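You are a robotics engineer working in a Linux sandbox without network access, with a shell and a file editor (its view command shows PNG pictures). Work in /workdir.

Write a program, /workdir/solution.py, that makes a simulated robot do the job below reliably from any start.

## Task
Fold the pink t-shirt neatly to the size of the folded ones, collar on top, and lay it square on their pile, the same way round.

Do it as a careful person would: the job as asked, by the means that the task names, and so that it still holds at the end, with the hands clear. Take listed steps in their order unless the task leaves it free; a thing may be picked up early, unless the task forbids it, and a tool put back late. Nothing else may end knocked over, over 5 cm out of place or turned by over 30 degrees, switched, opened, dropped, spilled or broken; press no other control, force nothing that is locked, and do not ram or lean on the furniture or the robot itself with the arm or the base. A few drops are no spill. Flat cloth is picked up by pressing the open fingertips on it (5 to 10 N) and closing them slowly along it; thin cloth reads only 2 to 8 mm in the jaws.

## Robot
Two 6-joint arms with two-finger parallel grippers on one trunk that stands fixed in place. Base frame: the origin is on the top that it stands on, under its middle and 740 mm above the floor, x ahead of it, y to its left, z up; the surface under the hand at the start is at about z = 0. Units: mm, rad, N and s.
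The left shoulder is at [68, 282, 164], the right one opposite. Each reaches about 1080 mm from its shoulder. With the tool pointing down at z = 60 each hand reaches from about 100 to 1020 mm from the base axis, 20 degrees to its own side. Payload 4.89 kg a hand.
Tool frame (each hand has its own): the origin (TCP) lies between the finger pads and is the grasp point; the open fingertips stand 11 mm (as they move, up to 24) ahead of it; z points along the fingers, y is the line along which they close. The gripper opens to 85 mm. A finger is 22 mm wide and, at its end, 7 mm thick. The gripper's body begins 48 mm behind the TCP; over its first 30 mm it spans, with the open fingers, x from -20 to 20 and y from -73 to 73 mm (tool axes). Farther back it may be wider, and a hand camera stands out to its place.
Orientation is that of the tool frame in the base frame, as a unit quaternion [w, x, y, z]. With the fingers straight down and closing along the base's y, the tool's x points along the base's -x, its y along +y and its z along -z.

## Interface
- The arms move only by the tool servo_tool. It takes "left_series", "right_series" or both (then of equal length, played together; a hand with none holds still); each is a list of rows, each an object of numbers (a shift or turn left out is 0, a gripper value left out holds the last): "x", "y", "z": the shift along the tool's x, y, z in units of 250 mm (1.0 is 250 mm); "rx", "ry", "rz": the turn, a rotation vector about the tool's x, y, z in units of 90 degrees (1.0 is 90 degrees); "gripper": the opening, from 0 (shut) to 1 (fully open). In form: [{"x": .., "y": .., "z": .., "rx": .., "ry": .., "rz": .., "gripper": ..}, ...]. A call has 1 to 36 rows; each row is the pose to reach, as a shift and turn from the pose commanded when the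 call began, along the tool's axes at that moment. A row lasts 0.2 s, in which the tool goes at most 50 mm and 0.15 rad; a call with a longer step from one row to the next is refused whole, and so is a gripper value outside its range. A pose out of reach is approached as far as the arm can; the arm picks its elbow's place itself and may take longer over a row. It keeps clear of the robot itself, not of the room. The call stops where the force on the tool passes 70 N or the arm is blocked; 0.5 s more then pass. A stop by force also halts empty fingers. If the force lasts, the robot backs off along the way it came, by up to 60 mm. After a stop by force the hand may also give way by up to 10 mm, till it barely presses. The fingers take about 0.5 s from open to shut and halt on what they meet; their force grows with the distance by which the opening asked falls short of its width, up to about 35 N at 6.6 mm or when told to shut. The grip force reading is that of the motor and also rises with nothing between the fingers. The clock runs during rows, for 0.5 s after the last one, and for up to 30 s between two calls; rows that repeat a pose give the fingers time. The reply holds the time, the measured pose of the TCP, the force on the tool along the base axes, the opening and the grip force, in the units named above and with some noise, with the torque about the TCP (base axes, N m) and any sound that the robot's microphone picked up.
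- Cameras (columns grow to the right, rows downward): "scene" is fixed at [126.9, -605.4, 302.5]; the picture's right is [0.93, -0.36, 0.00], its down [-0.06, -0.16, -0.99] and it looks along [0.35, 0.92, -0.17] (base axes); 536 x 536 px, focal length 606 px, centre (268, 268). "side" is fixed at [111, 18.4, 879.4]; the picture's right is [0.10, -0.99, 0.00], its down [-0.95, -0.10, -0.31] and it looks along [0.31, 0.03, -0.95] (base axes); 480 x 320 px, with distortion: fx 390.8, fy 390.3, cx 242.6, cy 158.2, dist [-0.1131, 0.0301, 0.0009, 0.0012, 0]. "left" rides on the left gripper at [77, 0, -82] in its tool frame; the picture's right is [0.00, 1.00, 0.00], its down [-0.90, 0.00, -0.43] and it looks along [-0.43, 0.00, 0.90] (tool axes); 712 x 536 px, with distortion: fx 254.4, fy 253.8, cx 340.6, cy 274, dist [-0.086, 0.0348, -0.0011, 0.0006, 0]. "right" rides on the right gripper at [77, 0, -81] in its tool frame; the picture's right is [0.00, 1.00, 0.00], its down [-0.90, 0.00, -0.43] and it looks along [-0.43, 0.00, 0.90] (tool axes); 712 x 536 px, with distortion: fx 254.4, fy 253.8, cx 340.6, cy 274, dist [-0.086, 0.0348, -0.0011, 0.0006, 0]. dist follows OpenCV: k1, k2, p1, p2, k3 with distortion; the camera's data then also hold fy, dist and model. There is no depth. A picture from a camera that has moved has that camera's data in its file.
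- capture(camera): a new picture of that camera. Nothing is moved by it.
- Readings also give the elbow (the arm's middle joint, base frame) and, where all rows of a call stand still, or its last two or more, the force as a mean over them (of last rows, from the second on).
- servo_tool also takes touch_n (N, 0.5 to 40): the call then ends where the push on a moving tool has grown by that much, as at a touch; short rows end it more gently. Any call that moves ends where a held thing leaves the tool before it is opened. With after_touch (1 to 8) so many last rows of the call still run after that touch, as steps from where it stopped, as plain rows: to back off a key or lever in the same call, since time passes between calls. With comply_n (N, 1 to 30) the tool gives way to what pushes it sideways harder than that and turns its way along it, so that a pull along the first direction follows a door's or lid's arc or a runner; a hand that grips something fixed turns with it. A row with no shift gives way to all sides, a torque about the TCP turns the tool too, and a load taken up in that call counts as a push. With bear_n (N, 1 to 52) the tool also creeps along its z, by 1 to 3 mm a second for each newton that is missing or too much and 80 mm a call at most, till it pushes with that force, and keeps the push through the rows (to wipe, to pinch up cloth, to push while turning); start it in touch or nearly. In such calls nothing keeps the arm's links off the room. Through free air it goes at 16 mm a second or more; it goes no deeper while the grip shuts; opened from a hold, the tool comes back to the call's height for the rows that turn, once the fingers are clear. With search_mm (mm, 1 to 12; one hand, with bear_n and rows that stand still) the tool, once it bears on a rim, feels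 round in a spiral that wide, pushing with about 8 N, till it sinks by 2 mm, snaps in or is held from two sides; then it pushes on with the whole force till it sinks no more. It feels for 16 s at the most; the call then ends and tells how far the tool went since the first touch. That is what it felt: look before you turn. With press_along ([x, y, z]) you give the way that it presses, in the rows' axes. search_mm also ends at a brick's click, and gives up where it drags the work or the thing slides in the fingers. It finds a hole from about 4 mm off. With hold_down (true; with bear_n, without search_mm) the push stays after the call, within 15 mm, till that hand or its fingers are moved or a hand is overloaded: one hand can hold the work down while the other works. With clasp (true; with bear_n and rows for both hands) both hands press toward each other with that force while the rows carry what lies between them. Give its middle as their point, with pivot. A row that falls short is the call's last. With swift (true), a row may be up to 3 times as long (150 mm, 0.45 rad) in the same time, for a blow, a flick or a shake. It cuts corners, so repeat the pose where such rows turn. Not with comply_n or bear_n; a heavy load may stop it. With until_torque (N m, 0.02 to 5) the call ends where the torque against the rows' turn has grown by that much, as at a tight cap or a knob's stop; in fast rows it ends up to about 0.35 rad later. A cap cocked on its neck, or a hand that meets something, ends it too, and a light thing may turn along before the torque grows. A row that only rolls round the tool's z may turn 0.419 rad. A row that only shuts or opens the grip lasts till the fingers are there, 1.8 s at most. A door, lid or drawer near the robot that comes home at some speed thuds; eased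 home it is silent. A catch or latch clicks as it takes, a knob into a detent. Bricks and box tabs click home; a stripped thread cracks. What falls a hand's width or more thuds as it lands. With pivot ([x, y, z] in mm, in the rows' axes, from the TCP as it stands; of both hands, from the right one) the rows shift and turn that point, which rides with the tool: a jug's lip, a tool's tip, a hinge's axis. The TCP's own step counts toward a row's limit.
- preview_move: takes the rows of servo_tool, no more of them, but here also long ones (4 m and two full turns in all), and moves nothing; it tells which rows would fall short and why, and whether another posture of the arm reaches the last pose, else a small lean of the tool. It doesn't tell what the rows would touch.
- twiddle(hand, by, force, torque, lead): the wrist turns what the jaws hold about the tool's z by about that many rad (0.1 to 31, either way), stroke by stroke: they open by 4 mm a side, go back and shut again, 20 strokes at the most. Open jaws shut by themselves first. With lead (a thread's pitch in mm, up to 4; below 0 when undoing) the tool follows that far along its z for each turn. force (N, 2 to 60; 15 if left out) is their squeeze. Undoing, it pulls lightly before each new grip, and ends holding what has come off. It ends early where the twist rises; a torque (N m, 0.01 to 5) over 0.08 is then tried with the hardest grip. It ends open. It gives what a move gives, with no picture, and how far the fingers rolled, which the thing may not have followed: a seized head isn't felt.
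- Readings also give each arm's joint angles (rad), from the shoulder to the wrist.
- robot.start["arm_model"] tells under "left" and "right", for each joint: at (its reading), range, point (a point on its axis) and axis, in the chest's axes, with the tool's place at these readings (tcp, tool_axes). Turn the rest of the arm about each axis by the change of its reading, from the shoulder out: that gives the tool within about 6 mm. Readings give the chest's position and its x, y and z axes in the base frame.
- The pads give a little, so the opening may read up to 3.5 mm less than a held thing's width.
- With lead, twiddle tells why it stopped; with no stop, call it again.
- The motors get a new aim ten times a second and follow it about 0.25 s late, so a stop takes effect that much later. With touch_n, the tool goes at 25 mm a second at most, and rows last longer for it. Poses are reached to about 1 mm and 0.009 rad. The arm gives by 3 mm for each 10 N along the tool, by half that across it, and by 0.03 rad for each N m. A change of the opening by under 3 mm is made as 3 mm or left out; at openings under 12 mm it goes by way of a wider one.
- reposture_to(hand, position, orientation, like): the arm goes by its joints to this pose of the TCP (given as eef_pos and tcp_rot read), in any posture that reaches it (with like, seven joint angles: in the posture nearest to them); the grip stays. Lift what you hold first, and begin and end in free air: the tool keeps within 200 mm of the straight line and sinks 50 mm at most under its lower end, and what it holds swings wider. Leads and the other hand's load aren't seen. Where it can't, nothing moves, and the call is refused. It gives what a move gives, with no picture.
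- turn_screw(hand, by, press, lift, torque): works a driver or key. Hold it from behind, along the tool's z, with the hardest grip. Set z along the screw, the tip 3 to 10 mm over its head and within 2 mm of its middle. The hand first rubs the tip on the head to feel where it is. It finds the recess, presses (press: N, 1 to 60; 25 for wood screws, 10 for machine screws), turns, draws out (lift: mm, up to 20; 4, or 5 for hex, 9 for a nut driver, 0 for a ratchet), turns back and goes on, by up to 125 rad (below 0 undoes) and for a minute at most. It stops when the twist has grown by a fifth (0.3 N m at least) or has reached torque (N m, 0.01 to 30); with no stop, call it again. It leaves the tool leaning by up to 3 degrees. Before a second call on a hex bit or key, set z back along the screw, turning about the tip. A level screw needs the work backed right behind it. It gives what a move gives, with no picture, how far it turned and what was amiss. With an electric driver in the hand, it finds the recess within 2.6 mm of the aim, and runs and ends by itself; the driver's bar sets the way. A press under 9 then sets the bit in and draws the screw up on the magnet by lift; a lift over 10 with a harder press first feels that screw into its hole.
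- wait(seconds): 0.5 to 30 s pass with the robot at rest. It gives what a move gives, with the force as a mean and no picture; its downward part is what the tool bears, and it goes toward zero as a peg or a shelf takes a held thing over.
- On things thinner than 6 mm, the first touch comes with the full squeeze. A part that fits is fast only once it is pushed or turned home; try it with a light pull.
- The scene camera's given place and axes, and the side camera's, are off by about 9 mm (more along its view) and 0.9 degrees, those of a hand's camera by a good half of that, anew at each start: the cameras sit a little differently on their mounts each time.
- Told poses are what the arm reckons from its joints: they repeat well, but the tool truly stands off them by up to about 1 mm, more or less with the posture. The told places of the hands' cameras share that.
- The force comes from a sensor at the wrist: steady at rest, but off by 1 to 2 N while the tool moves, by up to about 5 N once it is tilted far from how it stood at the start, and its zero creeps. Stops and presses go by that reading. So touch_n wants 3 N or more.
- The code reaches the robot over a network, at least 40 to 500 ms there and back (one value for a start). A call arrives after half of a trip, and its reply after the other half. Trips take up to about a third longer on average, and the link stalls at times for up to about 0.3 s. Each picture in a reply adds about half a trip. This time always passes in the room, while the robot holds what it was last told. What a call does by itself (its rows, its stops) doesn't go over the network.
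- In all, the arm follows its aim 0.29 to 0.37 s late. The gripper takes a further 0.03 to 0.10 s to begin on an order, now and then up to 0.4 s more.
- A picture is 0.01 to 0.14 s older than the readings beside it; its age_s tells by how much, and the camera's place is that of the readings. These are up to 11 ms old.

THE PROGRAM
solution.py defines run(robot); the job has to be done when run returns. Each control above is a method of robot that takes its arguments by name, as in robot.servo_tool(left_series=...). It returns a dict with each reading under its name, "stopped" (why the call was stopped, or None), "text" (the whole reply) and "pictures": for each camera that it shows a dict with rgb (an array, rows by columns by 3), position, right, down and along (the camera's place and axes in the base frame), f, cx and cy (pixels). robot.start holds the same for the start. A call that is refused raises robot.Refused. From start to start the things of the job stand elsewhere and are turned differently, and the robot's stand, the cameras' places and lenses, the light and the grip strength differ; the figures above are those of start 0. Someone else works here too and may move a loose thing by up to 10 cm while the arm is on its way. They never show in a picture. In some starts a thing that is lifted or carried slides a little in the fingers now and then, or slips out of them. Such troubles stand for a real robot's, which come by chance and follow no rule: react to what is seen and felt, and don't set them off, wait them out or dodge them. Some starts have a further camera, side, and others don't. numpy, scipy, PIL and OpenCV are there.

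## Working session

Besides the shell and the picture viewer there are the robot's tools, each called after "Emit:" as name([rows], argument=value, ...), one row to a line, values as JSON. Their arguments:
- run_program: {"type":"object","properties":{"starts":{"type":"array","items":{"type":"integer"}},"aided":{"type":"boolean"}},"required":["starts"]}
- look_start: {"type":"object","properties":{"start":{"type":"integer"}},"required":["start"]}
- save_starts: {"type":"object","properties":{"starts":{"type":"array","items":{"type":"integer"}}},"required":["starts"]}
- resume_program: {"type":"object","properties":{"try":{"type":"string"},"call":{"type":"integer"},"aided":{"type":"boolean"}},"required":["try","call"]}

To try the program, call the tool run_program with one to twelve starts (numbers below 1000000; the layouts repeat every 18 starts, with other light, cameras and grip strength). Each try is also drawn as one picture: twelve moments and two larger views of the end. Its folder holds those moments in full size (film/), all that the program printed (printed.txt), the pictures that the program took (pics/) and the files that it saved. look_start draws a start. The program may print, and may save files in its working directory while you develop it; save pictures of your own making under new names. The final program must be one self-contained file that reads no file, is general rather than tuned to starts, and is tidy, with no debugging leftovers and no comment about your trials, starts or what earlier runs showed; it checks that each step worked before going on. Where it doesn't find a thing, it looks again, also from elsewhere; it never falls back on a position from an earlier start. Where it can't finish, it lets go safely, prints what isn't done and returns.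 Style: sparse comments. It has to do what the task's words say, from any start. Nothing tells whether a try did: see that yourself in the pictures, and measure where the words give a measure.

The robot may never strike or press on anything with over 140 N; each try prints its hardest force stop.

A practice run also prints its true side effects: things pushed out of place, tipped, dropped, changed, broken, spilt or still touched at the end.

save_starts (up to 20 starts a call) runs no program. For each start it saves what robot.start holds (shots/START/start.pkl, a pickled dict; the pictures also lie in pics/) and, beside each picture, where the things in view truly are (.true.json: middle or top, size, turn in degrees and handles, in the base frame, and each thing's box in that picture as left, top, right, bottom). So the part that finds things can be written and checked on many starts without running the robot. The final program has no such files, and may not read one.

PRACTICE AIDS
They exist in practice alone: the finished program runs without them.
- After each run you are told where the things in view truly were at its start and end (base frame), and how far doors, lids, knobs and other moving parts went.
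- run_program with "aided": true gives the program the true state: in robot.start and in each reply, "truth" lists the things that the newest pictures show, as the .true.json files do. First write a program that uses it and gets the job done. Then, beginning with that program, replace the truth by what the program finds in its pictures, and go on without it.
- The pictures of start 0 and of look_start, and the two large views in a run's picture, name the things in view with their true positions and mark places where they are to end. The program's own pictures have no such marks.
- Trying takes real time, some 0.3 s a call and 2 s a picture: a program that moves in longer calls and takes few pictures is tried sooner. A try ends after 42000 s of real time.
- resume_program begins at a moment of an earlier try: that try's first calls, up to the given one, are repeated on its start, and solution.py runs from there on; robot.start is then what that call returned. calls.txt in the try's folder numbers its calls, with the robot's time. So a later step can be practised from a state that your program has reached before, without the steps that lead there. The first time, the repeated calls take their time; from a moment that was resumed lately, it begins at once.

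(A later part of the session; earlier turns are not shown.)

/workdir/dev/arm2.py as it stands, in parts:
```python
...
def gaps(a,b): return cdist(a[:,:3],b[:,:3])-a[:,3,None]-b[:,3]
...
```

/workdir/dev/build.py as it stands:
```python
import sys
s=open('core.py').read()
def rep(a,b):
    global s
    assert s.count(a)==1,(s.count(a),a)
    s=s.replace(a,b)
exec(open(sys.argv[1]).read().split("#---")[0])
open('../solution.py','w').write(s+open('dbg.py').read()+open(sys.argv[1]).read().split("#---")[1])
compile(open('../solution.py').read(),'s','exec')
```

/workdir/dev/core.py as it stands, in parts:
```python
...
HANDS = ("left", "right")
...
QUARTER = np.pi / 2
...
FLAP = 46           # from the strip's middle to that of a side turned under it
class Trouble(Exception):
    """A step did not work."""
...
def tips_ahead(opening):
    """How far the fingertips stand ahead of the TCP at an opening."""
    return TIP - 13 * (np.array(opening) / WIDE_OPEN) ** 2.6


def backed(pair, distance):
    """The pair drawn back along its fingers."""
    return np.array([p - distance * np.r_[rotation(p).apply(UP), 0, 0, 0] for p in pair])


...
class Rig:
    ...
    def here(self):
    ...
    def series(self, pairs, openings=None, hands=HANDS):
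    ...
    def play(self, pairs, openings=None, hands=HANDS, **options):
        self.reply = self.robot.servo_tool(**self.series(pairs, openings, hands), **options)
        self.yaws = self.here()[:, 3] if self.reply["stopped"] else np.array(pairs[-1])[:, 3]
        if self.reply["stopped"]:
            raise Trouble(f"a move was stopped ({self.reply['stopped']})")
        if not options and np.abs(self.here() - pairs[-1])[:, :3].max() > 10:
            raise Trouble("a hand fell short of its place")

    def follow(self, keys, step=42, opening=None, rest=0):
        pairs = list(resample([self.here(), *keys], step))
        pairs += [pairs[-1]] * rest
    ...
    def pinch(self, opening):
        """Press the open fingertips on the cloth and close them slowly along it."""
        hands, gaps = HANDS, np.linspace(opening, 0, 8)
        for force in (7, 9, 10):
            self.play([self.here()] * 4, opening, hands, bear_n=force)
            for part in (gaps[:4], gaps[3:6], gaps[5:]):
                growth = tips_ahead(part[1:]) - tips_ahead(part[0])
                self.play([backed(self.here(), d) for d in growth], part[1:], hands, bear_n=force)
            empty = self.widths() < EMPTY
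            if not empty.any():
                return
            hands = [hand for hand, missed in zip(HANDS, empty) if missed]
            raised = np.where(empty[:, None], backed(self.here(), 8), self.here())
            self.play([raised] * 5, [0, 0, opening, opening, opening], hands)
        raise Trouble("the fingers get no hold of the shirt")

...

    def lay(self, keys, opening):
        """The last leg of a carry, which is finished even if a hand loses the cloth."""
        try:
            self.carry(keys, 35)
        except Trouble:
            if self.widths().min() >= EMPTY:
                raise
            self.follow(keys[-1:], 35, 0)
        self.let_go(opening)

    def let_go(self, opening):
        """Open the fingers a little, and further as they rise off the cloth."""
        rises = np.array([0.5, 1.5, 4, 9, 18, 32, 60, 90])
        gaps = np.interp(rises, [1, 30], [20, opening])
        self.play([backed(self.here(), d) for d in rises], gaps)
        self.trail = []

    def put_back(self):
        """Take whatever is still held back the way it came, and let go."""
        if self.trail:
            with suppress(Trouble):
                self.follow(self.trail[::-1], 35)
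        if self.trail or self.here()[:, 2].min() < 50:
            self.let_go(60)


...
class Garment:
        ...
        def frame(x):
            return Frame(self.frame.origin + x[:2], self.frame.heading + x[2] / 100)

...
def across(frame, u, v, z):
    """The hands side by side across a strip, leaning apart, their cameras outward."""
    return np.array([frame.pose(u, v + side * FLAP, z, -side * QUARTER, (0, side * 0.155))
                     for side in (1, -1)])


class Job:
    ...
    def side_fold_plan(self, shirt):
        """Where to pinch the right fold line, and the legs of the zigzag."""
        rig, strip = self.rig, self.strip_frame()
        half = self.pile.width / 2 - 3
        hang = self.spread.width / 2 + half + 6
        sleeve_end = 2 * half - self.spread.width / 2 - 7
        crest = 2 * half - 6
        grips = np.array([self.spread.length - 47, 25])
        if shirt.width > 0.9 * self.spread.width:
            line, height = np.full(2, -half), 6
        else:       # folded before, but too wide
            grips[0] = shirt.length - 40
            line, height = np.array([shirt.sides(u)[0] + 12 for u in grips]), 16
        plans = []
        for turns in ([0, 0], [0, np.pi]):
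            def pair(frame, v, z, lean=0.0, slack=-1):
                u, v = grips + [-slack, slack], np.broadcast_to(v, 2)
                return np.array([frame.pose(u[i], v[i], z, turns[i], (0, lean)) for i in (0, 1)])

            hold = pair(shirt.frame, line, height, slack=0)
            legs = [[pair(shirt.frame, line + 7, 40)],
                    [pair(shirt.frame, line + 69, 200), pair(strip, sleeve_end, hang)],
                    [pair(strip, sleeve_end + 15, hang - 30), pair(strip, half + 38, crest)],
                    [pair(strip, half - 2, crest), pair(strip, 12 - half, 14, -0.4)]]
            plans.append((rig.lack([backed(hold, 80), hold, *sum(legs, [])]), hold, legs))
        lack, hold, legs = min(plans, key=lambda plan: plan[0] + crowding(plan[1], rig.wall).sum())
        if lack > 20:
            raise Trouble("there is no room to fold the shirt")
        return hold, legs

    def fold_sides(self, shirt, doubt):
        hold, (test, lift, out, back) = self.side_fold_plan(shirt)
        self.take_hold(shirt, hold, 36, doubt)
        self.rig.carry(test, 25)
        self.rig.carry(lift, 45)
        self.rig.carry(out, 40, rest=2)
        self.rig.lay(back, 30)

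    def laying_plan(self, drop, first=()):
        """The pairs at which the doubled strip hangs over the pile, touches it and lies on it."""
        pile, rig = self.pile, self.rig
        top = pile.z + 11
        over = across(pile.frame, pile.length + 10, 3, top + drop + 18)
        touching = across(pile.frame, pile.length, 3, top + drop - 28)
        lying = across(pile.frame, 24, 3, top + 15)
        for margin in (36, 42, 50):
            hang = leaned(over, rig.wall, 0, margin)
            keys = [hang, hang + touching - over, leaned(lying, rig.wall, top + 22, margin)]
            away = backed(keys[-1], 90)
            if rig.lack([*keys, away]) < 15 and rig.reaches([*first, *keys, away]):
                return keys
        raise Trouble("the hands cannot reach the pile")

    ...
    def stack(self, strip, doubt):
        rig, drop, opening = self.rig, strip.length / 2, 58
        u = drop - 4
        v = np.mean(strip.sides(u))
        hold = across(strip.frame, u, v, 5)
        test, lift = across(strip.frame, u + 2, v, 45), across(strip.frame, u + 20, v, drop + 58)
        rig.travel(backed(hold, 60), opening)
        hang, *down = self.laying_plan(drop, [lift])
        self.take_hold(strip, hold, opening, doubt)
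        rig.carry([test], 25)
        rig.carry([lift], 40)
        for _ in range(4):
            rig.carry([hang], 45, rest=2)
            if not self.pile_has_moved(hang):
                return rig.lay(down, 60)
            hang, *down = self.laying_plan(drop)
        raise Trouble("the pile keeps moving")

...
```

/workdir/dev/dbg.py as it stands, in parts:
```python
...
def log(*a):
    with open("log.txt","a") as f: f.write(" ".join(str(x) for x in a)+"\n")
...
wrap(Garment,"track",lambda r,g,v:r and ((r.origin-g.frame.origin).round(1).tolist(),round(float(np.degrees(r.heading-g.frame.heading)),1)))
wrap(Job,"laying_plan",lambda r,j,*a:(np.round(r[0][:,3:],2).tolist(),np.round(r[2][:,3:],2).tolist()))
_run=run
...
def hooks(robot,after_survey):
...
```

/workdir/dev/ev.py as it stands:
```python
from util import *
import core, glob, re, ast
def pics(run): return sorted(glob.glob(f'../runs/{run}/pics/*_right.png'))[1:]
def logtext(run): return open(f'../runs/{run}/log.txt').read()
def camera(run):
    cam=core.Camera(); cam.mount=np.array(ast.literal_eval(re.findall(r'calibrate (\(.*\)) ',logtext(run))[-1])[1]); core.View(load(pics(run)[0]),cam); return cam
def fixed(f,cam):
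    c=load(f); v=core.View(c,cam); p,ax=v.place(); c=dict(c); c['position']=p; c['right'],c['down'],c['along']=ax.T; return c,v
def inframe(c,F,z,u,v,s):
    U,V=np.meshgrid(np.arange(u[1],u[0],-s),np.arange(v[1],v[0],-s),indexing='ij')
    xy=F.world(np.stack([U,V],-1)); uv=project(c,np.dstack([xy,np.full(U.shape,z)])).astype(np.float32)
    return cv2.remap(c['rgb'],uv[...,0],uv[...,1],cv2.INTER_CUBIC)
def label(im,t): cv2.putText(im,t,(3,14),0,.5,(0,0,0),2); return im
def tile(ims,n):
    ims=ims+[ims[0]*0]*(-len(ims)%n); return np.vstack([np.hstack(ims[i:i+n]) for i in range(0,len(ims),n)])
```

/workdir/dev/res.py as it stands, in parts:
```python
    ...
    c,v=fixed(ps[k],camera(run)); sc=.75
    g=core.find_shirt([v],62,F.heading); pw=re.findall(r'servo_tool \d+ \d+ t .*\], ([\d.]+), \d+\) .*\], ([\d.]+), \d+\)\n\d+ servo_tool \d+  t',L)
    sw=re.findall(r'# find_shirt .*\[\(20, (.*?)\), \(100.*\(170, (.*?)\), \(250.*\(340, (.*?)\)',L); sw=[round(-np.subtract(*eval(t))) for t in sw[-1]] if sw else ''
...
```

Emit:
run_program(starts=[36,37,38,39,41,42,44,46,48,50,51,52], aided=true)

```text
start 36: the program ran to its end; ended at 114 s after 56 calls; force stops 0; side effects: none; picture: runs/013_start36/film.png
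truly, at the start (base frame, mm): pink t-shirt middle [378.0, 42.0, 2.0], its own corners (two of the hem, then the upper outer ends) [[150.0, 155.0, 2.0], [201.0, -141.0, 2.0], [516.0, -168.0, 3.0], [438.0, 286.0, 3.0]], the middle of its top edge [555.0, 72.0, 2.0], 100% lying open; folded t-shirt middle [280.0, -343.0, 30.0], turned -86.0 degrees; folded t-shirt middle [287.0, -348.0, 10.0], turned -88.0 degrees
truly, at the end (base frame, mm): pink t-shirt middle [272.0, -344.0, 54.0], its own corners (two of the hem, then the upper outer ends) [[352.0, -268.0, 44.0], [351.0, -386.0, 48.0], [312.0, -308.0, 53.0], [316.0, -345.0, 46.0]], the middle of its top edge [372.0, -336.0, 42.0], 29% lying open; folded t-shirt middle [280.0, -343.0, 30.0], turned -86.0 degrees; folded t-shirt middle [287.0, -348.0, 10.0], turned -88.0 degrees
Done: edges within 9 mm and size within 14 mm of the pile's

start 37: the program ran to its end; ended at 127 s after 58 calls; force stops 0; side effects: none; picture: runs/013_start37/film.png
truly, at the start (base frame, mm): pink t-shirt middle [388.0, 73.0, 2.0], its own corners (two of the hem, then the upper outer ends) [[144.0, 142.0, 2.0], [249.0, -140.0, 3.0], [563.0, -108.0, 3.0], [403.0, 323.0, 3.0]], the middle of its top edge [557.0, 135.0, 2.0], 100% lying open; folded t-shirt middle [266.0, -321.0, 30.0], turned -106.0 degrees; folded t-shirt middle [267.0, -330.0, 10.0], turned -108.0 degrees
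truly, at the end (base frame, mm): pink t-shirt middle [255.0, -321.0, 54.0], its own corners (two of the hem, then the upper outer ends) [[353.0, -297.0, 46.0], [307.0, -380.0, 54.0], [304.0, -295.0, 57.0], [293.0, -339.0, 53.0]], the middle of its top edge [349.0, -350.0, 42.0], 29% lying open; folded t-shirt middle [266.0, -321.0, 30.0], turned -106.0 degrees; folded t-shirt middle [267.0, -330.0, 10.0], turned -108.0 degrees
Done: edges within 9 mm and size within 13 mm of the pile's

start 38: the program ran to its end; ended at 115 s after 56 calls; force stops 0; side effects: none; picture: runs/013_start38/film.png
truly, at the start (base frame, mm): pink t-shirt middle [366.0, 58.0, 2.0], its own corners (two of the hem, then the upper outer ends) [[140.0, 176.0, 2.0], [186.0, -122.0, 2.0], [500.0, -154.0, 3.0], [431.0, 300.0, 3.0]], the middle of its top edge [544.0, 85.0, 2.0], 100% lying open; folded t-shirt middle [402.0, -329.0, 30.0], turned -96.0 degrees; folded t-shirt middle [406.0, -337.0, 10.0], turned -99.0 degrees
truly, at the end (base frame, mm): pink t-shirt middle [394.0, -327.0, 54.0], its own corners (two of the hem, then the upper outer ends) [[485.0, -299.0, 46.0], [473.0, -374.0, 52.0], [436.0, -312.0, 63.0], [437.0, -313.0, 47.0]], the middle of its top edge [487.0, -338.0, 42.0], 28% lying open; folded t-shirt middle [402.0, -329.0, 30.0], turned -96.0 degrees; folded t-shirt middle [406.0, -337.0, 10.0], turned -99.0 degrees
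Done: edges within 1 mm and size within 1 mm of the pile's

start 39: the program ran to its end; ended at 116 s after 58 calls; force stops 0; side effects: none; picture: runs/013_start39/film.png
truly, at the start (base frame, mm): pink t-shirt middle [465.0, 20.0, 2.0], its own corners (two of the hem, then the upper outer ends) [[225.0, 103.0, 2.0], [315.0, -184.0, 2.0], [630.0, -169.0, 3.0], [493.0, 270.0, 3.0]], the middle of its top edge [638.0, 74.0, 2.0], 100% lying open; folded t-shirt middle [426.0, -355.0, 30.0], turned -108.0 degrees; folded t-shirt middle [426.0, -364.0, 10.0], turned -110.0 degrees
truly, at the end (base frame, mm): pink t-shirt middle [419.0, -349.0, 55.0], its own corners (two of the hem, then the upper outer ends) [[513.0, -326.0, 49.0], [464.0, -415.0, 50.0], [470.0, -335.0, 55.0], [467.0, -375.0, 58.0]], the middle of its top edge [507.0, -377.0, 42.0], 28% lying open; folded t-shirt middle [426.0, -355.0, 30.0], turned -108.0 degrees; folded t-shirt middle [426.0, -364.0, 10.0], turned -110.0 degrees
Done: edges within 15 mm and size within 14 mm of the pile's

start 41: the program ran to its end; ended at 51 s after 25 calls; force stops 0; side effects: none; picture: runs/013_start41/film.png
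truly, at the start (base frame, mm): pink t-shirt middle [423.0, 42.0, 2.0], its own corners (two of the hem, then the upper outer ends) [[218.0, 192.0, 2.0], [218.0, -109.0, 2.0], [524.0, -188.0, 3.0], [523.0, 272.0, 3.0]], the middle of its top edge [603.0, 42.0, 2.0], 100% lying open; folded t-shirt middle [472.0, -341.0, 30.0], turned -103.0 degrees; folded t-shirt middle [474.0, -349.0, 10.0], turned -105.0 degrees
truly, at the end (base frame, mm): pink t-shirt middle [423.0, 32.0, 3.0], its own corners (two of the hem, then the upper outer ends) [[218.0, 174.0, 2.0], [219.0, -101.0, 3.0], [526.0, -181.0, 2.0], [524.0, 255.0, 2.0]], the middle of its top edge [602.0, 27.0, 2.0], 98% lying open; folded t-shirt middle [472.0, -341.0, 30.0], turned -103.0 degrees; folded t-shirt middle [474.0, -349.0, 10.0], turned -105.0 degrees
Not done: the controller broke the call off; the robot may have moved

start 42: the program ran to its end; ended at 116 s after 57 calls; force stops 0; side effects: none; picture: runs/013_start42/film.png
truly, at the start (base frame, mm): pink t-shirt middle [387.0, 77.0, 2.0], its own corners (two of the hem, then the upper outer ends) [[167.0, 206.0, 2.0], [199.0, -94.0, 2.0], [511.0, -141.0, 3.0], [463.0, 317.0, 3.0]], the middle of its top edge [566.0, 96.0, 2.0], 100% lying open; folded t-shirt middle [353.0, -317.0, 30.0], turned -79.0 degrees; folded t-shirt middle [360.0, -319.0, 10.0], turned -82.0 degrees
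truly, at the end (base frame, mm): pink t-shirt middle [344.0, -316.0, 55.0], its own corners (two of the hem, then the upper outer ends) [[401.0, -241.0, 72.0], [422.0, -338.0, 53.0], [398.0, -285.0, 49.0], [388.0, -317.0, 46.0]], the middle of its top edge [441.0, -298.0, 42.0], 28% lying open; folded t-shirt middle [353.0, -317.0, 30.0], turned -79.0 degrees; folded t-shirt middle [360.0, -319.0, 10.0], turned -82.0 degrees
Done: edges within 11 mm and size within 17 mm of the pile's

start 44: the program ran to its end; ended at 127 s after 56 calls; force stops 0; side effects: none; picture: runs/013_start44/film.png
truly, at the start (base frame, mm): pink t-shirt middle [421.0, 97.0, 2.0], its own corners (two of the hem, then the upper outer ends) [[264.0, 296.0, 2.0], [184.0, 6.0, 2.0], [458.0, -152.0, 3.0], [580.0, 292.0, 3.0]], the middle of its top edge [595.0, 49.0, 2.0], 100% lying open; folded t-shirt middle [343.0, -367.0, 30.0], turned -90.0 degrees; folded t-shirt middle [349.0, -374.0, 10.0], turned -93.0 degrees
truly, at the end (base frame, mm): pink t-shirt middle [334.0, -363.0, 53.0], its own corners (two of the hem, then the upper outer ends) [[412.0, -304.0, 45.0], [417.0, -414.0, 47.0], [360.0, -329.0, 54.0], [392.0, -349.0, 49.0]], the middle of its top edge [439.0, -370.0, 42.0], 30% lying open; folded t-shirt middle [343.0, -367.0, 30.0], turned -90.0 degrees; folded t-shirt middle [349.0, -374.0, 10.0], turned -93.0 degrees
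Done: edges within 19 mm and size within 22 mm of the pile's

start 46: the program ran to its end; ended at 110 s after 58 calls; force stops 0; side effects: none; picture: runs/013_start46/film.png
truly, at the start (base frame, mm): pink t-shirt middle [375.0, 35.0, 2.0], its own corners (two of the hem, then the upper outer ends) [[136.0, 122.0, 2.0], [222.0, -167.0, 2.0], [537.0, -157.0, 3.0], [407.0, 285.0, 3.0]], the middle of its top edge [548.0, 86.0, 2.0], 100% lying open; folded t-shirt middle [352.0, -380.0, 30.0], turned -94.0 degrees; folded t-shirt middle [357.0, -387.0, 10.0], turned -97.0 degrees
truly, at the end (base frame, mm): pink t-shirt middle [337.0, -378.0, 55.0], its own corners (two of the hem, then the upper outer ends) [[391.0, -355.0, 71.0], [410.0, -430.0, 49.0], [385.0, -358.0, 67.0], [380.0, -383.0, 48.0]], the middle of its top edge [434.0, -382.0, 42.0], 29% lying open; folded t-shirt middle [351.0, -380.0, 30.0], turned -94.0 degrees; folded t-shirt middle [357.0, -387.0, 10.0], turned -97.0 degrees
Done: edges within 7 mm and size within 5 mm of the pile's

start 48: the program ran to its end; ended at 119 s after 56 calls; force stops 0; side effects: none; picture: runs/013_start48/film.png
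truly, at the start (base frame, mm): pink t-shirt middle [413.0, 62.0, 2.0], its own corners (two of the hem, then the upper outer ends) [[175.0, 151.0, 2.0], [258.0, -139.0, 3.0], [574.0, -131.0, 3.0], [447.0, 311.0, 3.0]], the middle of its top edge [587.0, 112.0, 2.0], 100% lying open; folded t-shirt middle [267.0, -283.0, 30.0], turned -97.0 degrees; folded t-shirt middle [271.0, -291.0, 10.0], turned -99.0 degrees
truly, at the end (base frame, mm): pink t-shirt middle [259.0, -282.0, 54.0], its own corners (two of the hem, then the upper outer ends) [[356.0, -237.0, 46.0], [313.0, -334.0, 55.0], [300.0, -248.0, 53.0], [295.0, -309.0, 46.0]], the middle of its top edge [352.0, -295.0, 42.0], 28% lying open; folded t-shirt middle [267.0, -283.0, 30.0], turned -97.0 degrees; folded t-shirt middle [271.0, -291.0, 10.0], turned -99.0 degrees
Done: edges within 8 mm and size within 11 mm of the pile's

start 50: the program ran to its end; ended at 110 s after 57 calls; force stops 0; side effects: none; picture: runs/013_start50/film.png
truly, at the start (base frame, mm): pink t-shirt middle [414.0, 55.0, 2.0], its own corners (two of the hem, then the upper outer ends) [[162.0, 89.0, 2.0], [306.0, -175.0, 2.0], [613.0, -98.0, 3.0], [393.0, 306.0, 3.0]], the middle of its top edge [572.0, 142.0, 2.0], 100% lying open; folded t-shirt middle [264.0, -293.0, 30.0], turned -84.0 degrees; folded t-shirt middle [271.0, -296.0, 10.0], turned -86.0 degrees
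truly, at the end (base frame, mm): pink t-shirt middle [250.0, -296.0, 56.0], its own corners (two of the hem, then the upper outer ends) [[310.0, -241.0, 58.0], [324.0, -331.0, 54.0], [299.0, -260.0, 56.0], [286.0, -259.0, 51.0]], the middle of its top edge [351.0, -286.0, 42.0], 28% lying open; folded t-shirt middle [263.0, -293.0, 30.0], turned -84.0 degrees; folded t-shirt middle [271.0, -296.0, 10.0], turned -86.0 degrees
Done: edges within 10 mm and size within 14 mm of the pile's

start 51: the program ran to its end; ended at 110 s after 56 calls; force stops 0; side effects: none; picture: runs/013_start51/film.png
truly, at the start (base frame, mm): pink t-shirt middle [347.0, 38.0, 2.0], its own corners (two of the hem, then the upper outer ends) [[141.0, 188.0, 2.0], [142.0, -113.0, 2.0], [448.0, -192.0, 3.0], [447.0, 268.0, 3.0]], the middle of its top edge [527.0, 39.0, 2.0], 100% lying open; folded t-shirt middle [310.0, -401.0, 30.0], turned -90.0 degrees; folded t-shirt middle [316.0, -407.0, 10.0], turned -92.0 degrees
truly, at the end (base frame, mm): pink t-shirt middle [299.0, -402.0, 56.0], its own corners (two of the hem, then the upper outer ends) [[397.0, -356.0, 47.0], [364.0, -440.0, 53.0], [351.0, -394.0, 64.0], [330.0, -418.0, 60.0]], the middle of its top edge [391.0, -406.0, 43.0], 27% lying open; folded t-shirt middle [310.0, -401.0, 30.0], turned -90.0 degrees; folded t-shirt middle [316.0, -407.0, 10.0], turned -92.0 degrees
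Done: edges within 4 mm and size within 7 mm of the pile's

start 52: the program ran to its end; ended at 105 s after 57 calls; force stops 0; side effects: none; picture: runs/013_start52/film.png
truly, at the start (base frame, mm): pink t-shirt middle [350.0, 109.0, 2.0], its own corners (two of the hem, then the upper outer ends) [[166.0, 285.0, 2.0], [127.0, -13.0, 2.0], [420.0, -132.0, 3.0], [480.0, 324.0, 3.0]], the middle of its top edge [528.0, 86.0, 2.0], 100% lying open; folded t-shirt middle [326.0, -349.0, 30.0], turned -75.0 degrees; folded t-shirt middle [334.0, -350.0, 10.0], turned -78.0 degrees
truly, at the end (base frame, mm): pink t-shirt middle [314.0, -353.0, 56.0], its own corners (two of the hem, then the upper outer ends) [[384.0, -304.0, 49.0], [386.0, -369.0, 63.0], [364.0, -335.0, 60.0], [359.0, -338.0, 52.0]], the middle of its top edge [407.0, -330.0, 42.0], 28% lying open; folded t-shirt middle [326.0, -349.0, 30.0], turned -75.0 degrees; folded t-shirt middle [334.0, -350.0, 10.0], turned -78.0 degrees
Done: edges within 4 mm and size within 8 mm of the pile's
```

```bash
cd /workdir/dev; python res.py 013 -2; tail -8 ../runs/013_start41/log.txt | cut -c1-220; tail -4 ../runs/013_start41/calls.txt | cut -c1-300; for r in ../runs/013_start*; do grep -h "servo_tool" $r/log.txt | sed 's/.*real \([0-9]*\).*/\1/' | sort -n | tail -1; done | tr '\n' ' '
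```

```text
36 o80_L10_R0 strip [169, 171, 164] own [39, -30, 53, -37] n 0 g 8.1/4.0 8.1/8.4 | u -100 105 v -94 92 W 186 out (3, 6) neck [185, 2] top 86.0 hem [[170, 71], [160, -47]]
37 h80_L45_R6 strip [168, 169, 162] own [34, -26, 52, -37] n 0 g 4.7/5.3 8.4/8.1 | u -106 102 v -95 92 W 187 out (4, 9) neck [184, -4] top 77.0 hem [[174, 48], [152, -44]]
38 o84_L45_R14 strip [174, 165, 165] own [35, -39, 23, -50] n -1 g 4.0/3.6 6.5/6.8 | u -95 95 v -88 86 W 174 out (1, 4) neck [180, 2] top 81.0 hem [[174, 41], [170, -35]]
39 h84_L10_R0 strip [171, 171, 164] own [34, -35, 53, -51] n 1 g 3.4/3.4 8.7/6.5 | u -95 92 v -85 104 W 189 out (4, 12) neck [178, 3] top 79.0 hem [[168, 54], [148, -46]]
42 h80_L10_R14 strip [170, 168, 164] own [34, -30, 54, -48] n 2 g 3.2/3.6 6.8/6.4 | u -94 98 v -93 97 W 190 out (5, 12) neck [184, 3] top 81.0 hem [[155, 67], [158, -33]]
44 o84_L10_R0 strip [166, 175, 171] own [26, -37, 28, -41] n -8 g 3.6/3.2 8.3/7.9 | u -96 102 v -88 108 W 195 out (2, 10) neck [189, -3] top 81.0 hem [[162, 63], [166, -47]]
46 h84_L45_R6 strip [167, 167, 163] own [32, -39, 39, -51] n 2 g 4.1/3.7 7.1/7.5 | u -105 92 v -91 89 W 179 out (2, 5) neck [178, 5] top 79.0 hem [[133, 29], [158, -44]]
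48 o80_L10_R14 strip [170, 166, 161] own [33, -32, 54, -41] n 3 g 3.2/3.6 8.4/8.0 | u -94 101 v -91 95 W 186 out (4, 13) neck [178, 0] top 80.0 hem [[175, 58], [144, -43]]
50 h80_L45_R0 strip [164, 167, 162] own [35, -21, 55, -34] n 1 g 3.2/4.0 7.2/8.0 | u -109 100 v -94 88 W 182 out (7, 3) neck [183, -1] top 82.0 hem [[147, 48], [152, -43]]
51 o84_L45_R6 strip [169, 166, 164] own [31, -31, 27, -55] n 7 g 3.4/6.8 8.7/6.8 | u -100 96 v -91 90 W 182 out (5, 8) neck [175, -3] top 82.0 hem [[181, 47], [149, -37]]
52 h84_L10_R14 strip [169, 170, 170] own [28, -30, 31, -48] n -4 g 4.1/3.6 6.5/6.7 | u -97 95 v -90 91 W 181 out (5, 2) neck [177, -3] top 86.0 hem [[161, 28], [146, -35]]
# find_pile {'o': [379.5, -321.1], 'mid': [472.3, -342.2], 'deg': -12.8, 'L': 190.3, 'W': 175.5, 'z': 27.0} 0.3s
# variant 5 o80_L45_R6
20 servo_tool 19  t 36.7 real 10  ([565, -38, 90], [0, 0, 0], 36.0, 0) ([245, -38, 90], [0, 0, 0], 36.0, 0)
21 capture right
# track ([-0.9, -1.3], -0.2) 0.0s
22 servo_tool 4  t 38.7 real 15  ([567, -37, 30], [0, 0, 0], 36.0, 0) ([245, -38, 30], [0, 0, 0], 36.0, 0)
23 servo_tool 4 7 t 40.4 real 64  ([567, -38, 24], [-2, 1, 8], 36.4, 1) ([245, -38, 25], [-1, -1, 8], 36.4, 0)
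24 servo_tool 8  t 50.9 real 113  ([567, -38, 116], [0, 0, 0], 60.0, 0) ([246, -38, 117], [0, 0, 0], 60.0, 0)
21 36.9 s capture
22 38.7 s servo_tool
23 40.4 s servo_tool
24 50.9 s servo_tool
492 485 217 444 113 206 380 211 521 210 516 242 
```

View /workdir/view/a.png

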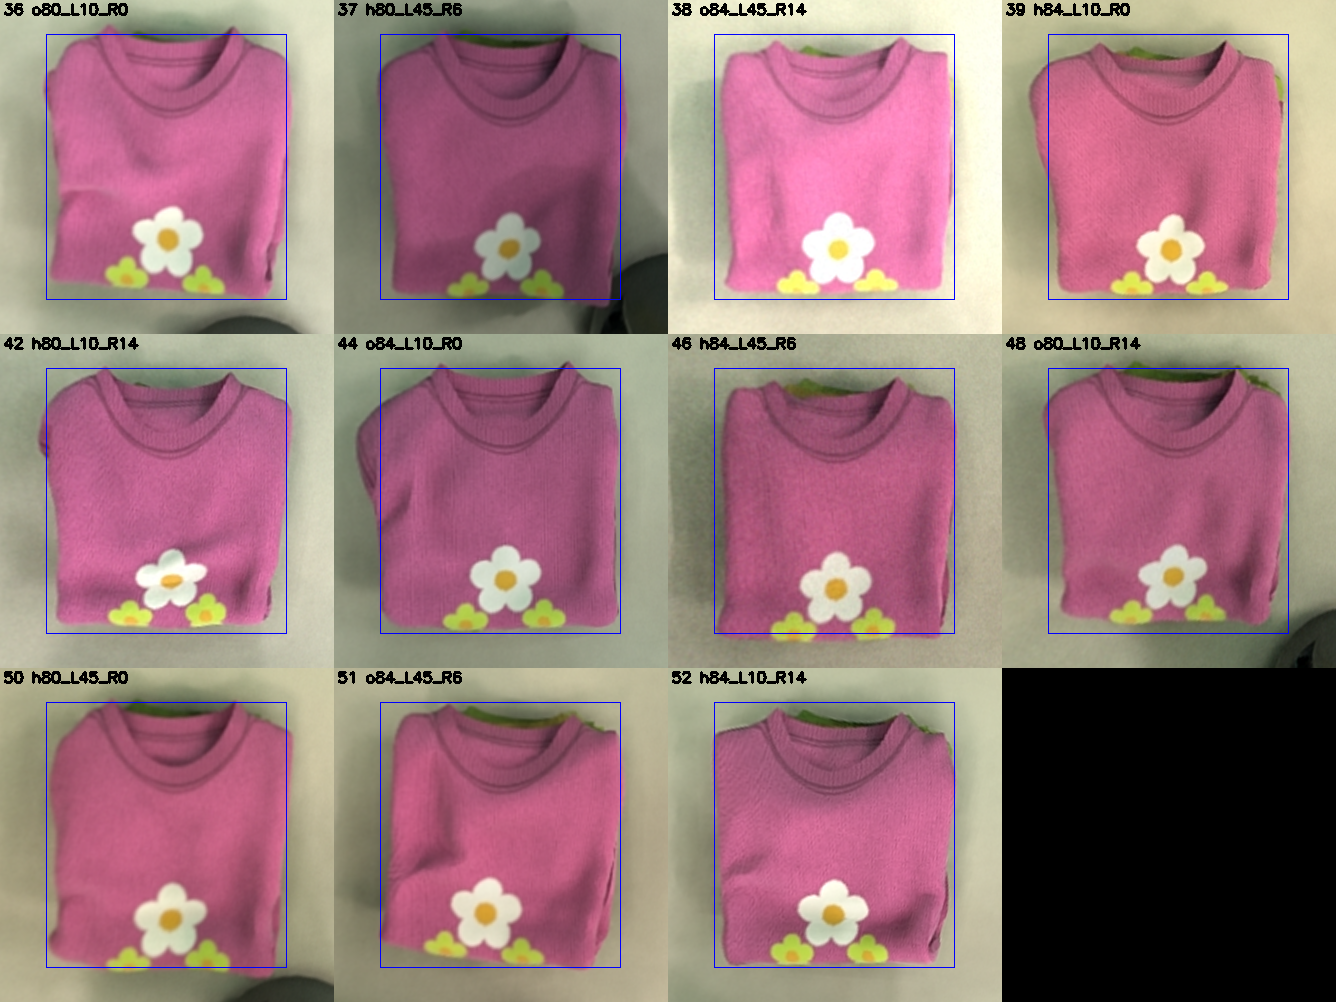

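View /workdir/view/b.png

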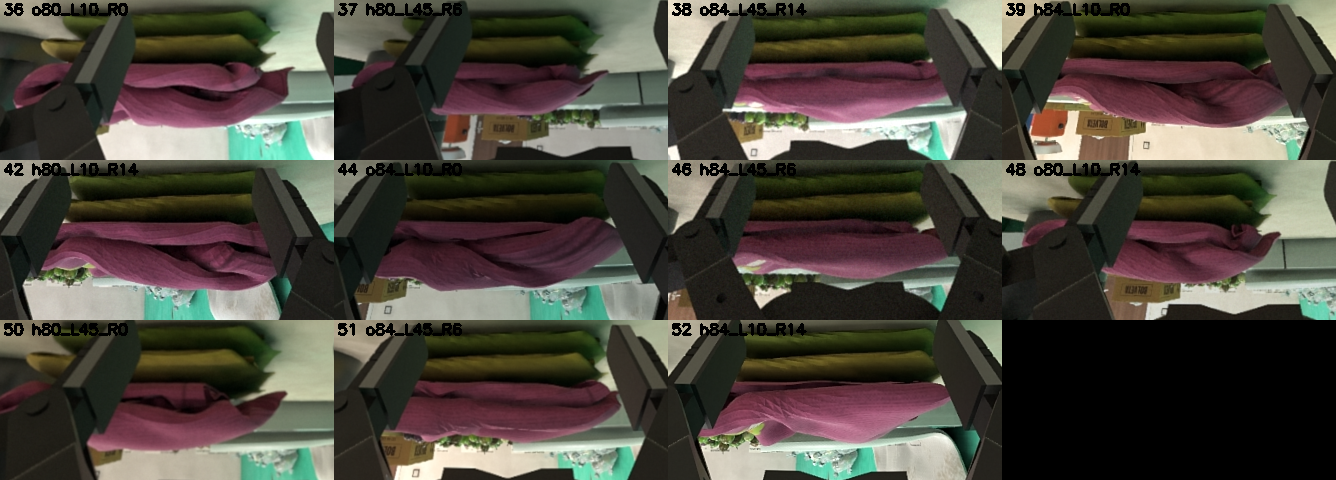

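```bash
cd /workdir/dev; cp core.py core_012.py; python - <<'E'
s=open('core.py').read()
def rep(a,b):
    global s
    assert s.count(a)==1,(s.count(a),a)
    s=s.replace(a,b)
rep('''        self.reply = self.robot.servo_tool(**self.series(pairs, openings, hands), **options)
        self.yaws = self.here()[:, 3] if self.reply["stopped"] else np.array(pairs[-1])[:, 3]
        if self.reply["stopped"]:
            raise Trouble(f"a move was stopped ({self.reply['stopped']})")
''','''        try:
            self.reply = self.robot.servo_tool(**self.series(pairs, openings, hands), **options)
            stopped = self.reply["stopped"]
        except self.robot.Refused as refusal:
            self.reply, stopped = self.robot.wait(seconds=0.5), str(refusal)
        self.yaws = self.here()[:, 3] if stopped else np.array(pairs[-1])[:, 3]
        if stopped:
            raise Trouble(f"a move was stopped ({stopped})")
''')
rep('''        hands, gaps = HANDS, np.linspace(opening, 0, 8)
''','''        hands, gaps = HANDS, np.linspace(opening, 14, 6)[1:]
        growth = tips_ahead(gaps) - tips_ahead(opening)
''')
rep('''            for part in (gaps[:4], gaps[3:6], gaps[5:]):
                growth = tips_ahead(part[1:]) - tips_ahead(part[0])
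                self.play([backed(self.here(), d) for d in growth], part[1:], hands, bear_n=force)
''','''            self.play([backed(self.here(), d) for d in growth], gaps, hands, bear_n=force)
            self.play([self.here()] * 2, [7, 0], hands)
''')
rep("    def lay(self, keys, opening):","    def lay(self, keys, retreat):")
rep("        self.let_go(opening)\n","        self.let_go(retreat)\n")
a=s.index("    def let_go(self, opening):"); b=s.index("    def put_back")
s=s[:a]+'''    def let_go(self, retreat=(0, 0)):
        """Open the fingers a little, and wide once they have risen off the cloth."""
        rises = np.array([0.5, 1.5, 4, 9, 18, 32, 60, 90])
        start = self.here() + [*retreat, 0, 0, 0, 0]
        self.play([backed(start, d) for d in rises], np.interp(rises, [20, 60], [20, 60]))
        self.trail = []

'''+s[b:]
rep("self.let_go(60)","self.let_go()")
rep("self.rig.lay(back, 30)","self.rig.lay(back, (0, 0))")
rep("return rig.lay(down, 60)","return rig.lay(down, -5 * self.pile.frame.axes[0])")
rep("over = across(pile.frame, pile.length + 10, 3, top + drop + 18)","over = across(pile.frame, pile.length + 45, 2, top + drop + 18)")
rep("touching = across(pile.frame, pile.length, 3, top + drop - 28)","touching = across(pile.frame, pile.length, 2, top + drop - 28)")
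rep("lying = across(pile.frame, 24, 3, top + 15)","lying = across(pile.frame, 27, 2, top + 15)")
rep("line, height = np.full(2, -half), 6","line, height = np.full(2, 3 - half), 6")
rep("hang = self.spread.width / 2 + half + 6","hang = self.spread.width / 2 + half + 3")
open('core.py','w').write(s)
E
cat > x6.py <<'E'
rep("sleeve_end = 2 * half - self.spread.width / 2 - 7","sleeve_end = 2 * half - self.spread.width / 2 - P['tuck']")
rep("v + side * FLAP, z, -side * QUARTER, (0, side * 0.155)","v + side * P['flap'], z, -side * QUARTER, (0, side * (69 - P['flap']) / 150)")
rep("pile.length + 45, 2,","pile.length + 45 + P['T'], 2,")
rep("touching = across(pile.frame, pile.length, 2,","touching = across(pile.frame, pile.length + P['T'], 2,")
rep("            away = backed(keys[-1], 90)\n","            away = backed(keys[-1], 90); keys.insert(2, (keys[1] + keys[2]) / 2 + np.r_[-P['arc'] * pile.frame.axes[0], P['arc'], 0, 0, 0])\n")
#---
P={}
def dev(robot):
    def after(j,k):
        i=[4,2,5,11,9,7,13,17,3,10,15,1].index(k)
        P.update(zip(("tuck","flap"),((7,46),(19,41))[i%2])); P.update(zip(("T","arc"),((0,0),(25,0),(15,16))[i%3]))
        log("# variant",k,f"f{P['flap']}_T{P['T']}_a{P['arc']}")
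    hooks(robot,after); _run(robot)
E
python build.py x6.py; sed -i 's/np.round(r\[2\]\[:,3:\],2)/np.round(r[-1][:,3:],2)/' dbg.py; python build.py x6.py
python - <<'E'
s=open('/workdir/dev/res.py').read()
a=s.index("pw=re.findall"); b=s.index("\n",a)
s=s[:a]+"""pw=re.findall(r'servo_tool 2  t .*\\], ([\\d.]+), \\d+\\) .*\\], ([\\d.]+), \\d+\\)',L)"""+s[b:]
open('/workdir/dev/res.py','w').write(s)
E
```

```text
(no output)
```

Emit:
run_program(starts=[40,56,59,47,45,43,49,53,57,64,69,55], aided=true)

```text
start 40: the program ran to its end; ended at 115 s after 57 calls; force stops 0; side effects: none; picture: runs/014_start40/film.png
truly, at the start (base frame, mm): pink t-shirt middle [426.0, 107.0, 2.0], its own corners (two of the hem, then the upper outer ends) [[197.0, 218.0, 2.0], [251.0, -78.0, 2.0], [566.0, -101.0, 3.0], [483.0, 351.0, 3.0]], the middle of its top edge [603.0, 139.0, 2.0], 100% lying open
truly, at the end (base frame, mm): pink t-shirt middle [193.0, -206.0, 55.0], its own corners (two of the hem, then the upper outer ends) [[227.0, -98.0, 46.0], [288.0, -206.0, 56.0], [211.0, -151.0, 63.0], [235.0, -212.0, 51.0]], the middle of its top edge [269.0, -149.0, 42.0], 29% lying open; folded t-shirt middle [203.0, -206.0, 10.0], turned -56.0 degrees; folded t-shirt middle [196.0, -200.0, 30.0], turned -53.0 degrees
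Done: edges within 10 mm and size within 12 mm of the pile's

start 56: the program ran to its end; ended at 132 s after 58 calls; force stops 0; side effects: none; picture: runs/014_start56/film.png
truly, at the start (base frame, mm): pink t-shirt middle [366.0, 58.0, 2.0], its own corners (two of the hem, then the upper outer ends) [[140.0, 176.0, 2.0], [186.0, -122.0, 2.0], [500.0, -154.0, 3.0], [431.0, 300.0, 3.0]], the middle of its top edge [544.0, 85.0, 2.0], 100% lying open; folded t-shirt middle [402.0, -329.0, 30.0], turned -96.0 degrees; folded t-shirt middle [406.0, -337.0, 10.0], turned -99.0 degrees
truly, at the end (base frame, mm): pink t-shirt middle [399.0, -329.0, 53.0], its own corners (two of the hem, then the upper outer ends) [[503.0, -286.0, 47.0], [480.0, -378.0, 55.0], [450.0, -299.0, 53.0], [437.0, -358.0, 51.0]], the middle of its top edge [495.0, -340.0, 46.0], 28% lying open; folded t-shirt middle [402.0, -329.0, 30.0], turned -96.0 degrees; folded t-shirt middle [406.0, -337.0, 10.0], turned -99.0 degrees
Done: edges within 9 mm and size within 9 mm of the pile's

start 59: the program ran to its end; ended at 141 s after 58 calls; force stops 0; side effects: none; picture: runs/014_start59/film.png
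truly, at the start (base frame, mm): pink t-shirt middle [423.0, 42.0, 2.0], its own corners (two of the hem, then the upper outer ends) [[218.0, 192.0, 2.0], [218.0, -109.0, 2.0], [524.0, -188.0, 3.0], [523.0, 272.0, 3.0]], the middle of its top edge [603.0, 42.0, 2.0], 100% lying open; folded t-shirt middle [472.0, -341.0, 30.0], turned -103.0 degrees; folded t-shirt middle [474.0, -349.0, 10.0], turned -105.0 degrees
truly, at the end (base frame, mm): pink t-shirt middle [467.0, -337.0, 54.0], its own corners (two of the hem, then the upper outer ends) [[569.0, -291.0, 47.0], [518.0, -392.0, 69.0], [521.0, -340.0, 48.0], [518.0, -344.0, 46.0]], the middle of its top edge [561.0, -364.0, 42.0], 30% lying open; folded t-shirt middle [472.0, -341.0, 30.0], turned -103.0 degrees; folded t-shirt middle [474.0, -349.0, 10.0], turned -105.0 degrees
Done: edges within 18 mm and size within 20 mm of the pile's

start 47: the program ran to its end; ended at 116 s after 57 calls; force stops 0; side effects: none; picture: runs/014_start47/film.png
truly, at the start (base frame, mm): pink t-shirt middle [449.0, 14.0, 2.0], its own corners (two of the hem, then the upper outer ends) [[251.0, 174.0, 2.0], [237.0, -127.0, 2.0], [539.0, -221.0, 3.0], [560.0, 239.0, 3.0]], the middle of its top edge [629.0, 6.0, 2.0], 100% lying open; folded t-shirt middle [282.0, -391.0, 30.0], turned -55.0 degrees; folded t-shirt middle [289.0, -396.0, 10.0], turned -58.0 degrees
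truly, at the end (base frame, mm): pink t-shirt middle [278.0, -397.0, 55.0], its own corners (two of the hem, then the upper outer ends) [[323.0, -319.0, 59.0], [358.0, -387.0, 53.0], [303.0, -346.0, 67.0], [299.0, -382.0, 58.0]], the middle of its top edge [355.0, -348.0, 42.0], 28% lying open; folded t-shirt middle [282.0, -391.0, 30.0], turned -55.0 degrees; folded t-shirt middle [289.0, -396.0, 10.0], turned -58.0 degrees
Done: edges within 11 mm and size within 11 mm of the pile's

start 45: the program ran to its end; ended at 120 s after 58 calls; force stops 0; side effects: none; picture: runs/014_start45/film.png
truly, at the start (base frame, mm): pink t-shirt middle [278.0, 34.0, 2.0], its own corners (two of the hem, then the upper outer ends) [[52.0, 150.0, 2.0], [99.0, -147.0, 2.0], [414.0, -178.0, 3.0], [341.0, 277.0, 3.0]], the middle of its top edge [456.0, 62.0, 2.0], 100% lying open; folded t-shirt middle [365.0, -399.0, 30.0], turned -120.0 degrees
truly, at the end (base frame, mm): pink t-shirt middle [363.0, -396.0, 53.0], its own corners (two of the hem, then the upper outer ends) [[483.0, -380.0, 44.0], [410.0, -485.0, 55.0], [419.0, -405.0, 59.0], [394.0, -418.0, 53.0]], the middle of its top edge [446.0, -440.0, 44.0], 30% lying open; folded t-shirt middle [365.0, -399.0, 30.0], turned -120.0 degrees; folded t-shirt middle [361.0, -405.0, 10.0], turned -123.0 degrees
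Done: edges within 11 mm and size within 16 mm of the pile's

start 43: the program ran to its end; ended at 121 s after 58 calls; force stops 0; side effects: none; picture: runs/014_start43/film.png
truly, at the start (base frame, mm): pink t-shirt middle [421.0, 142.0, 2.0], its own corners (two of the hem, then the upper outer ends) [[257.0, 337.0, 2.0], [186.0, 44.0, 3.0], [464.0, -106.0, 3.0], [573.0, 342.0, 3.0]], the middle of its top edge [596.0, 99.0, 2.0], 100% lying open
truly, at the end (base frame, mm): pink t-shirt middle [246.0, -270.0, 54.0], its own corners (two of the hem, then the upper outer ends) [[343.0, -238.0, 48.0], [323.0, -320.0, 52.0], [300.0, -252.0, 51.0], [295.0, -287.0, 46.0]], the middle of its top edge [344.0, -279.0, 45.0], 29% lying open; folded t-shirt middle [251.0, -269.0, 30.0], turned -95.0 degrees; folded t-shirt middle [255.0, -277.0, 10.0], turned -97.0 degrees
Done: edges within 10 mm and size within 14 mm of the pile's

start 49: the program ran to its end; ended at 118 s after 58 calls; force stops 0; side effects: none; picture: runs/014_start49/film.png
truly, at the start (base frame, mm): pink t-shirt middle [315.0, 98.0, 2.0], its own corners (two of the hem, then the upper outer ends) [[162.0, 300.0, 2.0], [77.0, 11.0, 2.0], [347.0, -152.0, 3.0], [477.0, 290.0, 3.0]], the middle of its top edge [488.0, 47.0, 2.0], 100% lying open; folded t-shirt middle [258.0, -242.0, 30.0], turned -112.0 degrees
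truly, at the end (base frame, mm): pink t-shirt middle [252.0, -238.0, 55.0], its own corners (two of the hem, then the upper outer ends) [[364.0, -200.0, 41.0], [304.0, -320.0, 46.0], [311.0, -228.0, 61.0], [285.0, -248.0, 53.0]], the middle of its top edge [345.0, -270.0, 42.0], 29% lying open; folded t-shirt middle [258.0, -242.0, 30.0], turned -112.0 degrees; folded t-shirt middle [258.0, -251.0, 10.0], turned -114.0 degrees
Done: edges within 11 mm and size within 16 mm of the pile's

start 53: the program ran to its end; ended at 127 s after 57 calls; force stops 0; side effects: none; picture: runs/014_start53/film.png
truly, at the start (base frame, mm): pink t-shirt middle [369.0, 83.0, 2.0], its own corners (two of the hem, then the upper outer ends) [[160.0, 229.0, 2.0], [168.0, -72.0, 3.0], [475.0, -144.0, 3.0], [464.0, 316.0, 3.0]], the middle of its top edge [549.0, 88.0, 2.0], 100% lying open; folded t-shirt middle [382.0, -413.0, 30.0], turned -54.0 degrees; folded t-shirt middle [389.0, -419.0, 10.0], turned -57.0 degrees
truly, at the end (base frame, mm): pink t-shirt middle [376.0, -416.0, 54.0], its own corners (two of the hem, then the upper outer ends) [[424.0, -318.0, 46.0], [473.0, -405.0, 55.0], [378.0, -359.0, 54.0], [420.0, -427.0, 58.0]], the middle of its top edge [456.0, -360.0, 42.0], 28% lying open; folded t-shirt middle [382.0, -414.0, 30.0], turned -54.0 degrees; folded t-shirt middle [389.0, -419.0, 10.0], turned -57.0 degrees
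Done: edges within 3 mm and size within 0 mm of the pile's

start 57: the program ran to its end; ended at 124 s after 58 calls; force stops 0; side effects: none; picture: runs/014_start57/film.png
truly, at the start (base frame, mm): pink t-shirt middle [465.0, 20.0, 2.0], its own corners (two of the hem, then the upper outer ends) [[225.0, 103.0, 2.0], [315.0, -184.0, 2.0], [630.0, -169.0, 3.0], [493.0, 270.0, 3.0]], the middle of its top edge [638.0, 74.0, 2.0], 100% lying open; folded t-shirt middle [426.0, -355.0, 30.0], turned -108.0 degrees; folded t-shirt middle [426.0, -364.0, 10.0], turned -110.0 degrees
truly, at the end (base frame, mm): pink t-shirt middle [422.0, -351.0, 53.0], its own corners (two of the hem, then the upper outer ends) [[527.0, -322.0, 48.0], [488.0, -414.0, 57.0], [469.0, -338.0, 51.0], [473.0, -359.0, 46.0]], the middle of its top edge [515.0, -388.0, 44.0], 31% lying open; folded t-shirt middle [426.0, -355.0, 30.0], turned -108.0 degrees; folded t-shirt middle [426.0, -364.0, 10.0], turned -110.0 degrees
Done: edges within 15 mm and size within 22 mm of the pile's

start 64: the program ran to its end; ended at 114 s after 58 calls; force stops 0; side effects: none; picture: runs/014_start64/film.png
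truly, at the start (base frame, mm): pink t-shirt middle [375.0, 35.0, 2.0], its own corners (two of the hem, then the upper outer ends) [[136.0, 122.0, 2.0], [222.0, -167.0, 2.0], [537.0, -157.0, 3.0], [407.0, 285.0, 3.0]], the middle of its top edge [548.0, 86.0, 2.0], 100% lying open; folded t-shirt middle [352.0, -380.0, 30.0], turned -94.0 degrees; folded t-shirt middle [357.0, -387.0, 10.0], turned -97.0 degrees
truly, at the end (base frame, mm): pink t-shirt middle [346.0, -383.0, 56.0], its own corners (two of the hem, then the upper outer ends) [[419.0, -343.0, 63.0], [405.0, -415.0, 62.0], [402.0, -363.0, 56.0], [387.0, -401.0, 55.0]], the middle of its top edge [440.0, -385.0, 43.0], 27% lying open; folded t-shirt middle [352.0, -380.0, 30.0], turned -94.0 degrees; folded t-shirt middle [357.0, -387.0, 10.0], turned -97.0 degrees
Done: edges within 10 mm and size within 8 mm of the pile's

start 69: the program ran to its end; ended at 127 s after 59 calls; force stops 0; side effects: none; picture: runs/014_start69/film.png
truly, at the start (base frame, mm): pink t-shirt middle [347.0, 38.0, 2.0], its own corners (two of the hem, then the upper outer ends) [[141.0, 188.0, 2.0], [142.0, -113.0, 2.0], [448.0, -192.0, 3.0], [447.0, 268.0, 3.0]], the middle of its top edge [527.0, 39.0, 2.0], 100% lying open
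truly, at the end (base frame, mm): pink t-shirt middle [304.0, -404.0, 53.0], its own corners (two of the hem, then the upper outer ends) [[398.0, -354.0, 45.0], [386.0, -450.0, 49.0], [356.0, -384.0, 51.0], [344.0, -412.0, 46.0]], the middle of its top edge [401.0, -411.0, 42.0], 30% lying open; folded t-shirt middle [309.0, -400.0, 30.0], turned -90.0 degrees; folded t-shirt middle [316.0, -407.0, 10.0], turned -92.0 degrees
Not done: the shirt does not lie neatly on the pile: edges within 21 mm and size within 26 mm of the pile's

start 55: the program ran to its end; ended at 112 s after 58 calls; force stops 0; side effects: none; picture: runs/014_start55/film.png
truly, at the start (base frame, mm): pink t-shirt middle [388.0, 73.0, 2.0], its own corners (two of the hem, then the upper outer ends) [[144.0, 142.0, 2.0], [249.0, -140.0, 3.0], [563.0, -108.0, 3.0], [403.0, 323.0, 3.0]], the middle of its top edge [557.0, 135.0, 2.0], 100% lying open; folded t-shirt middle [266.0, -321.0, 30.0], turned -106.0 degrees; folded t-shirt middle [267.0, -330.0, 10.0], turned -108.0 degrees
truly, at the end (base frame, mm): pink t-shirt middle [259.0, -324.0, 54.0], its own corners (two of the hem, then the upper outer ends) [[371.0, -297.0, 50.0], [329.0, -399.0, 51.0], [309.0, -298.0, 55.0], [299.0, -347.0, 46.0]], the middle of its top edge [353.0, -352.0, 45.0], 29% lying open; folded t-shirt middle [266.0, -321.0, 30.0], turned -106.0 degrees; folded t-shirt middle [267.0, -330.0, 10.0], turned -108.0 degrees
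Done: edges within 10 mm and size within 16 mm of the pile's
```

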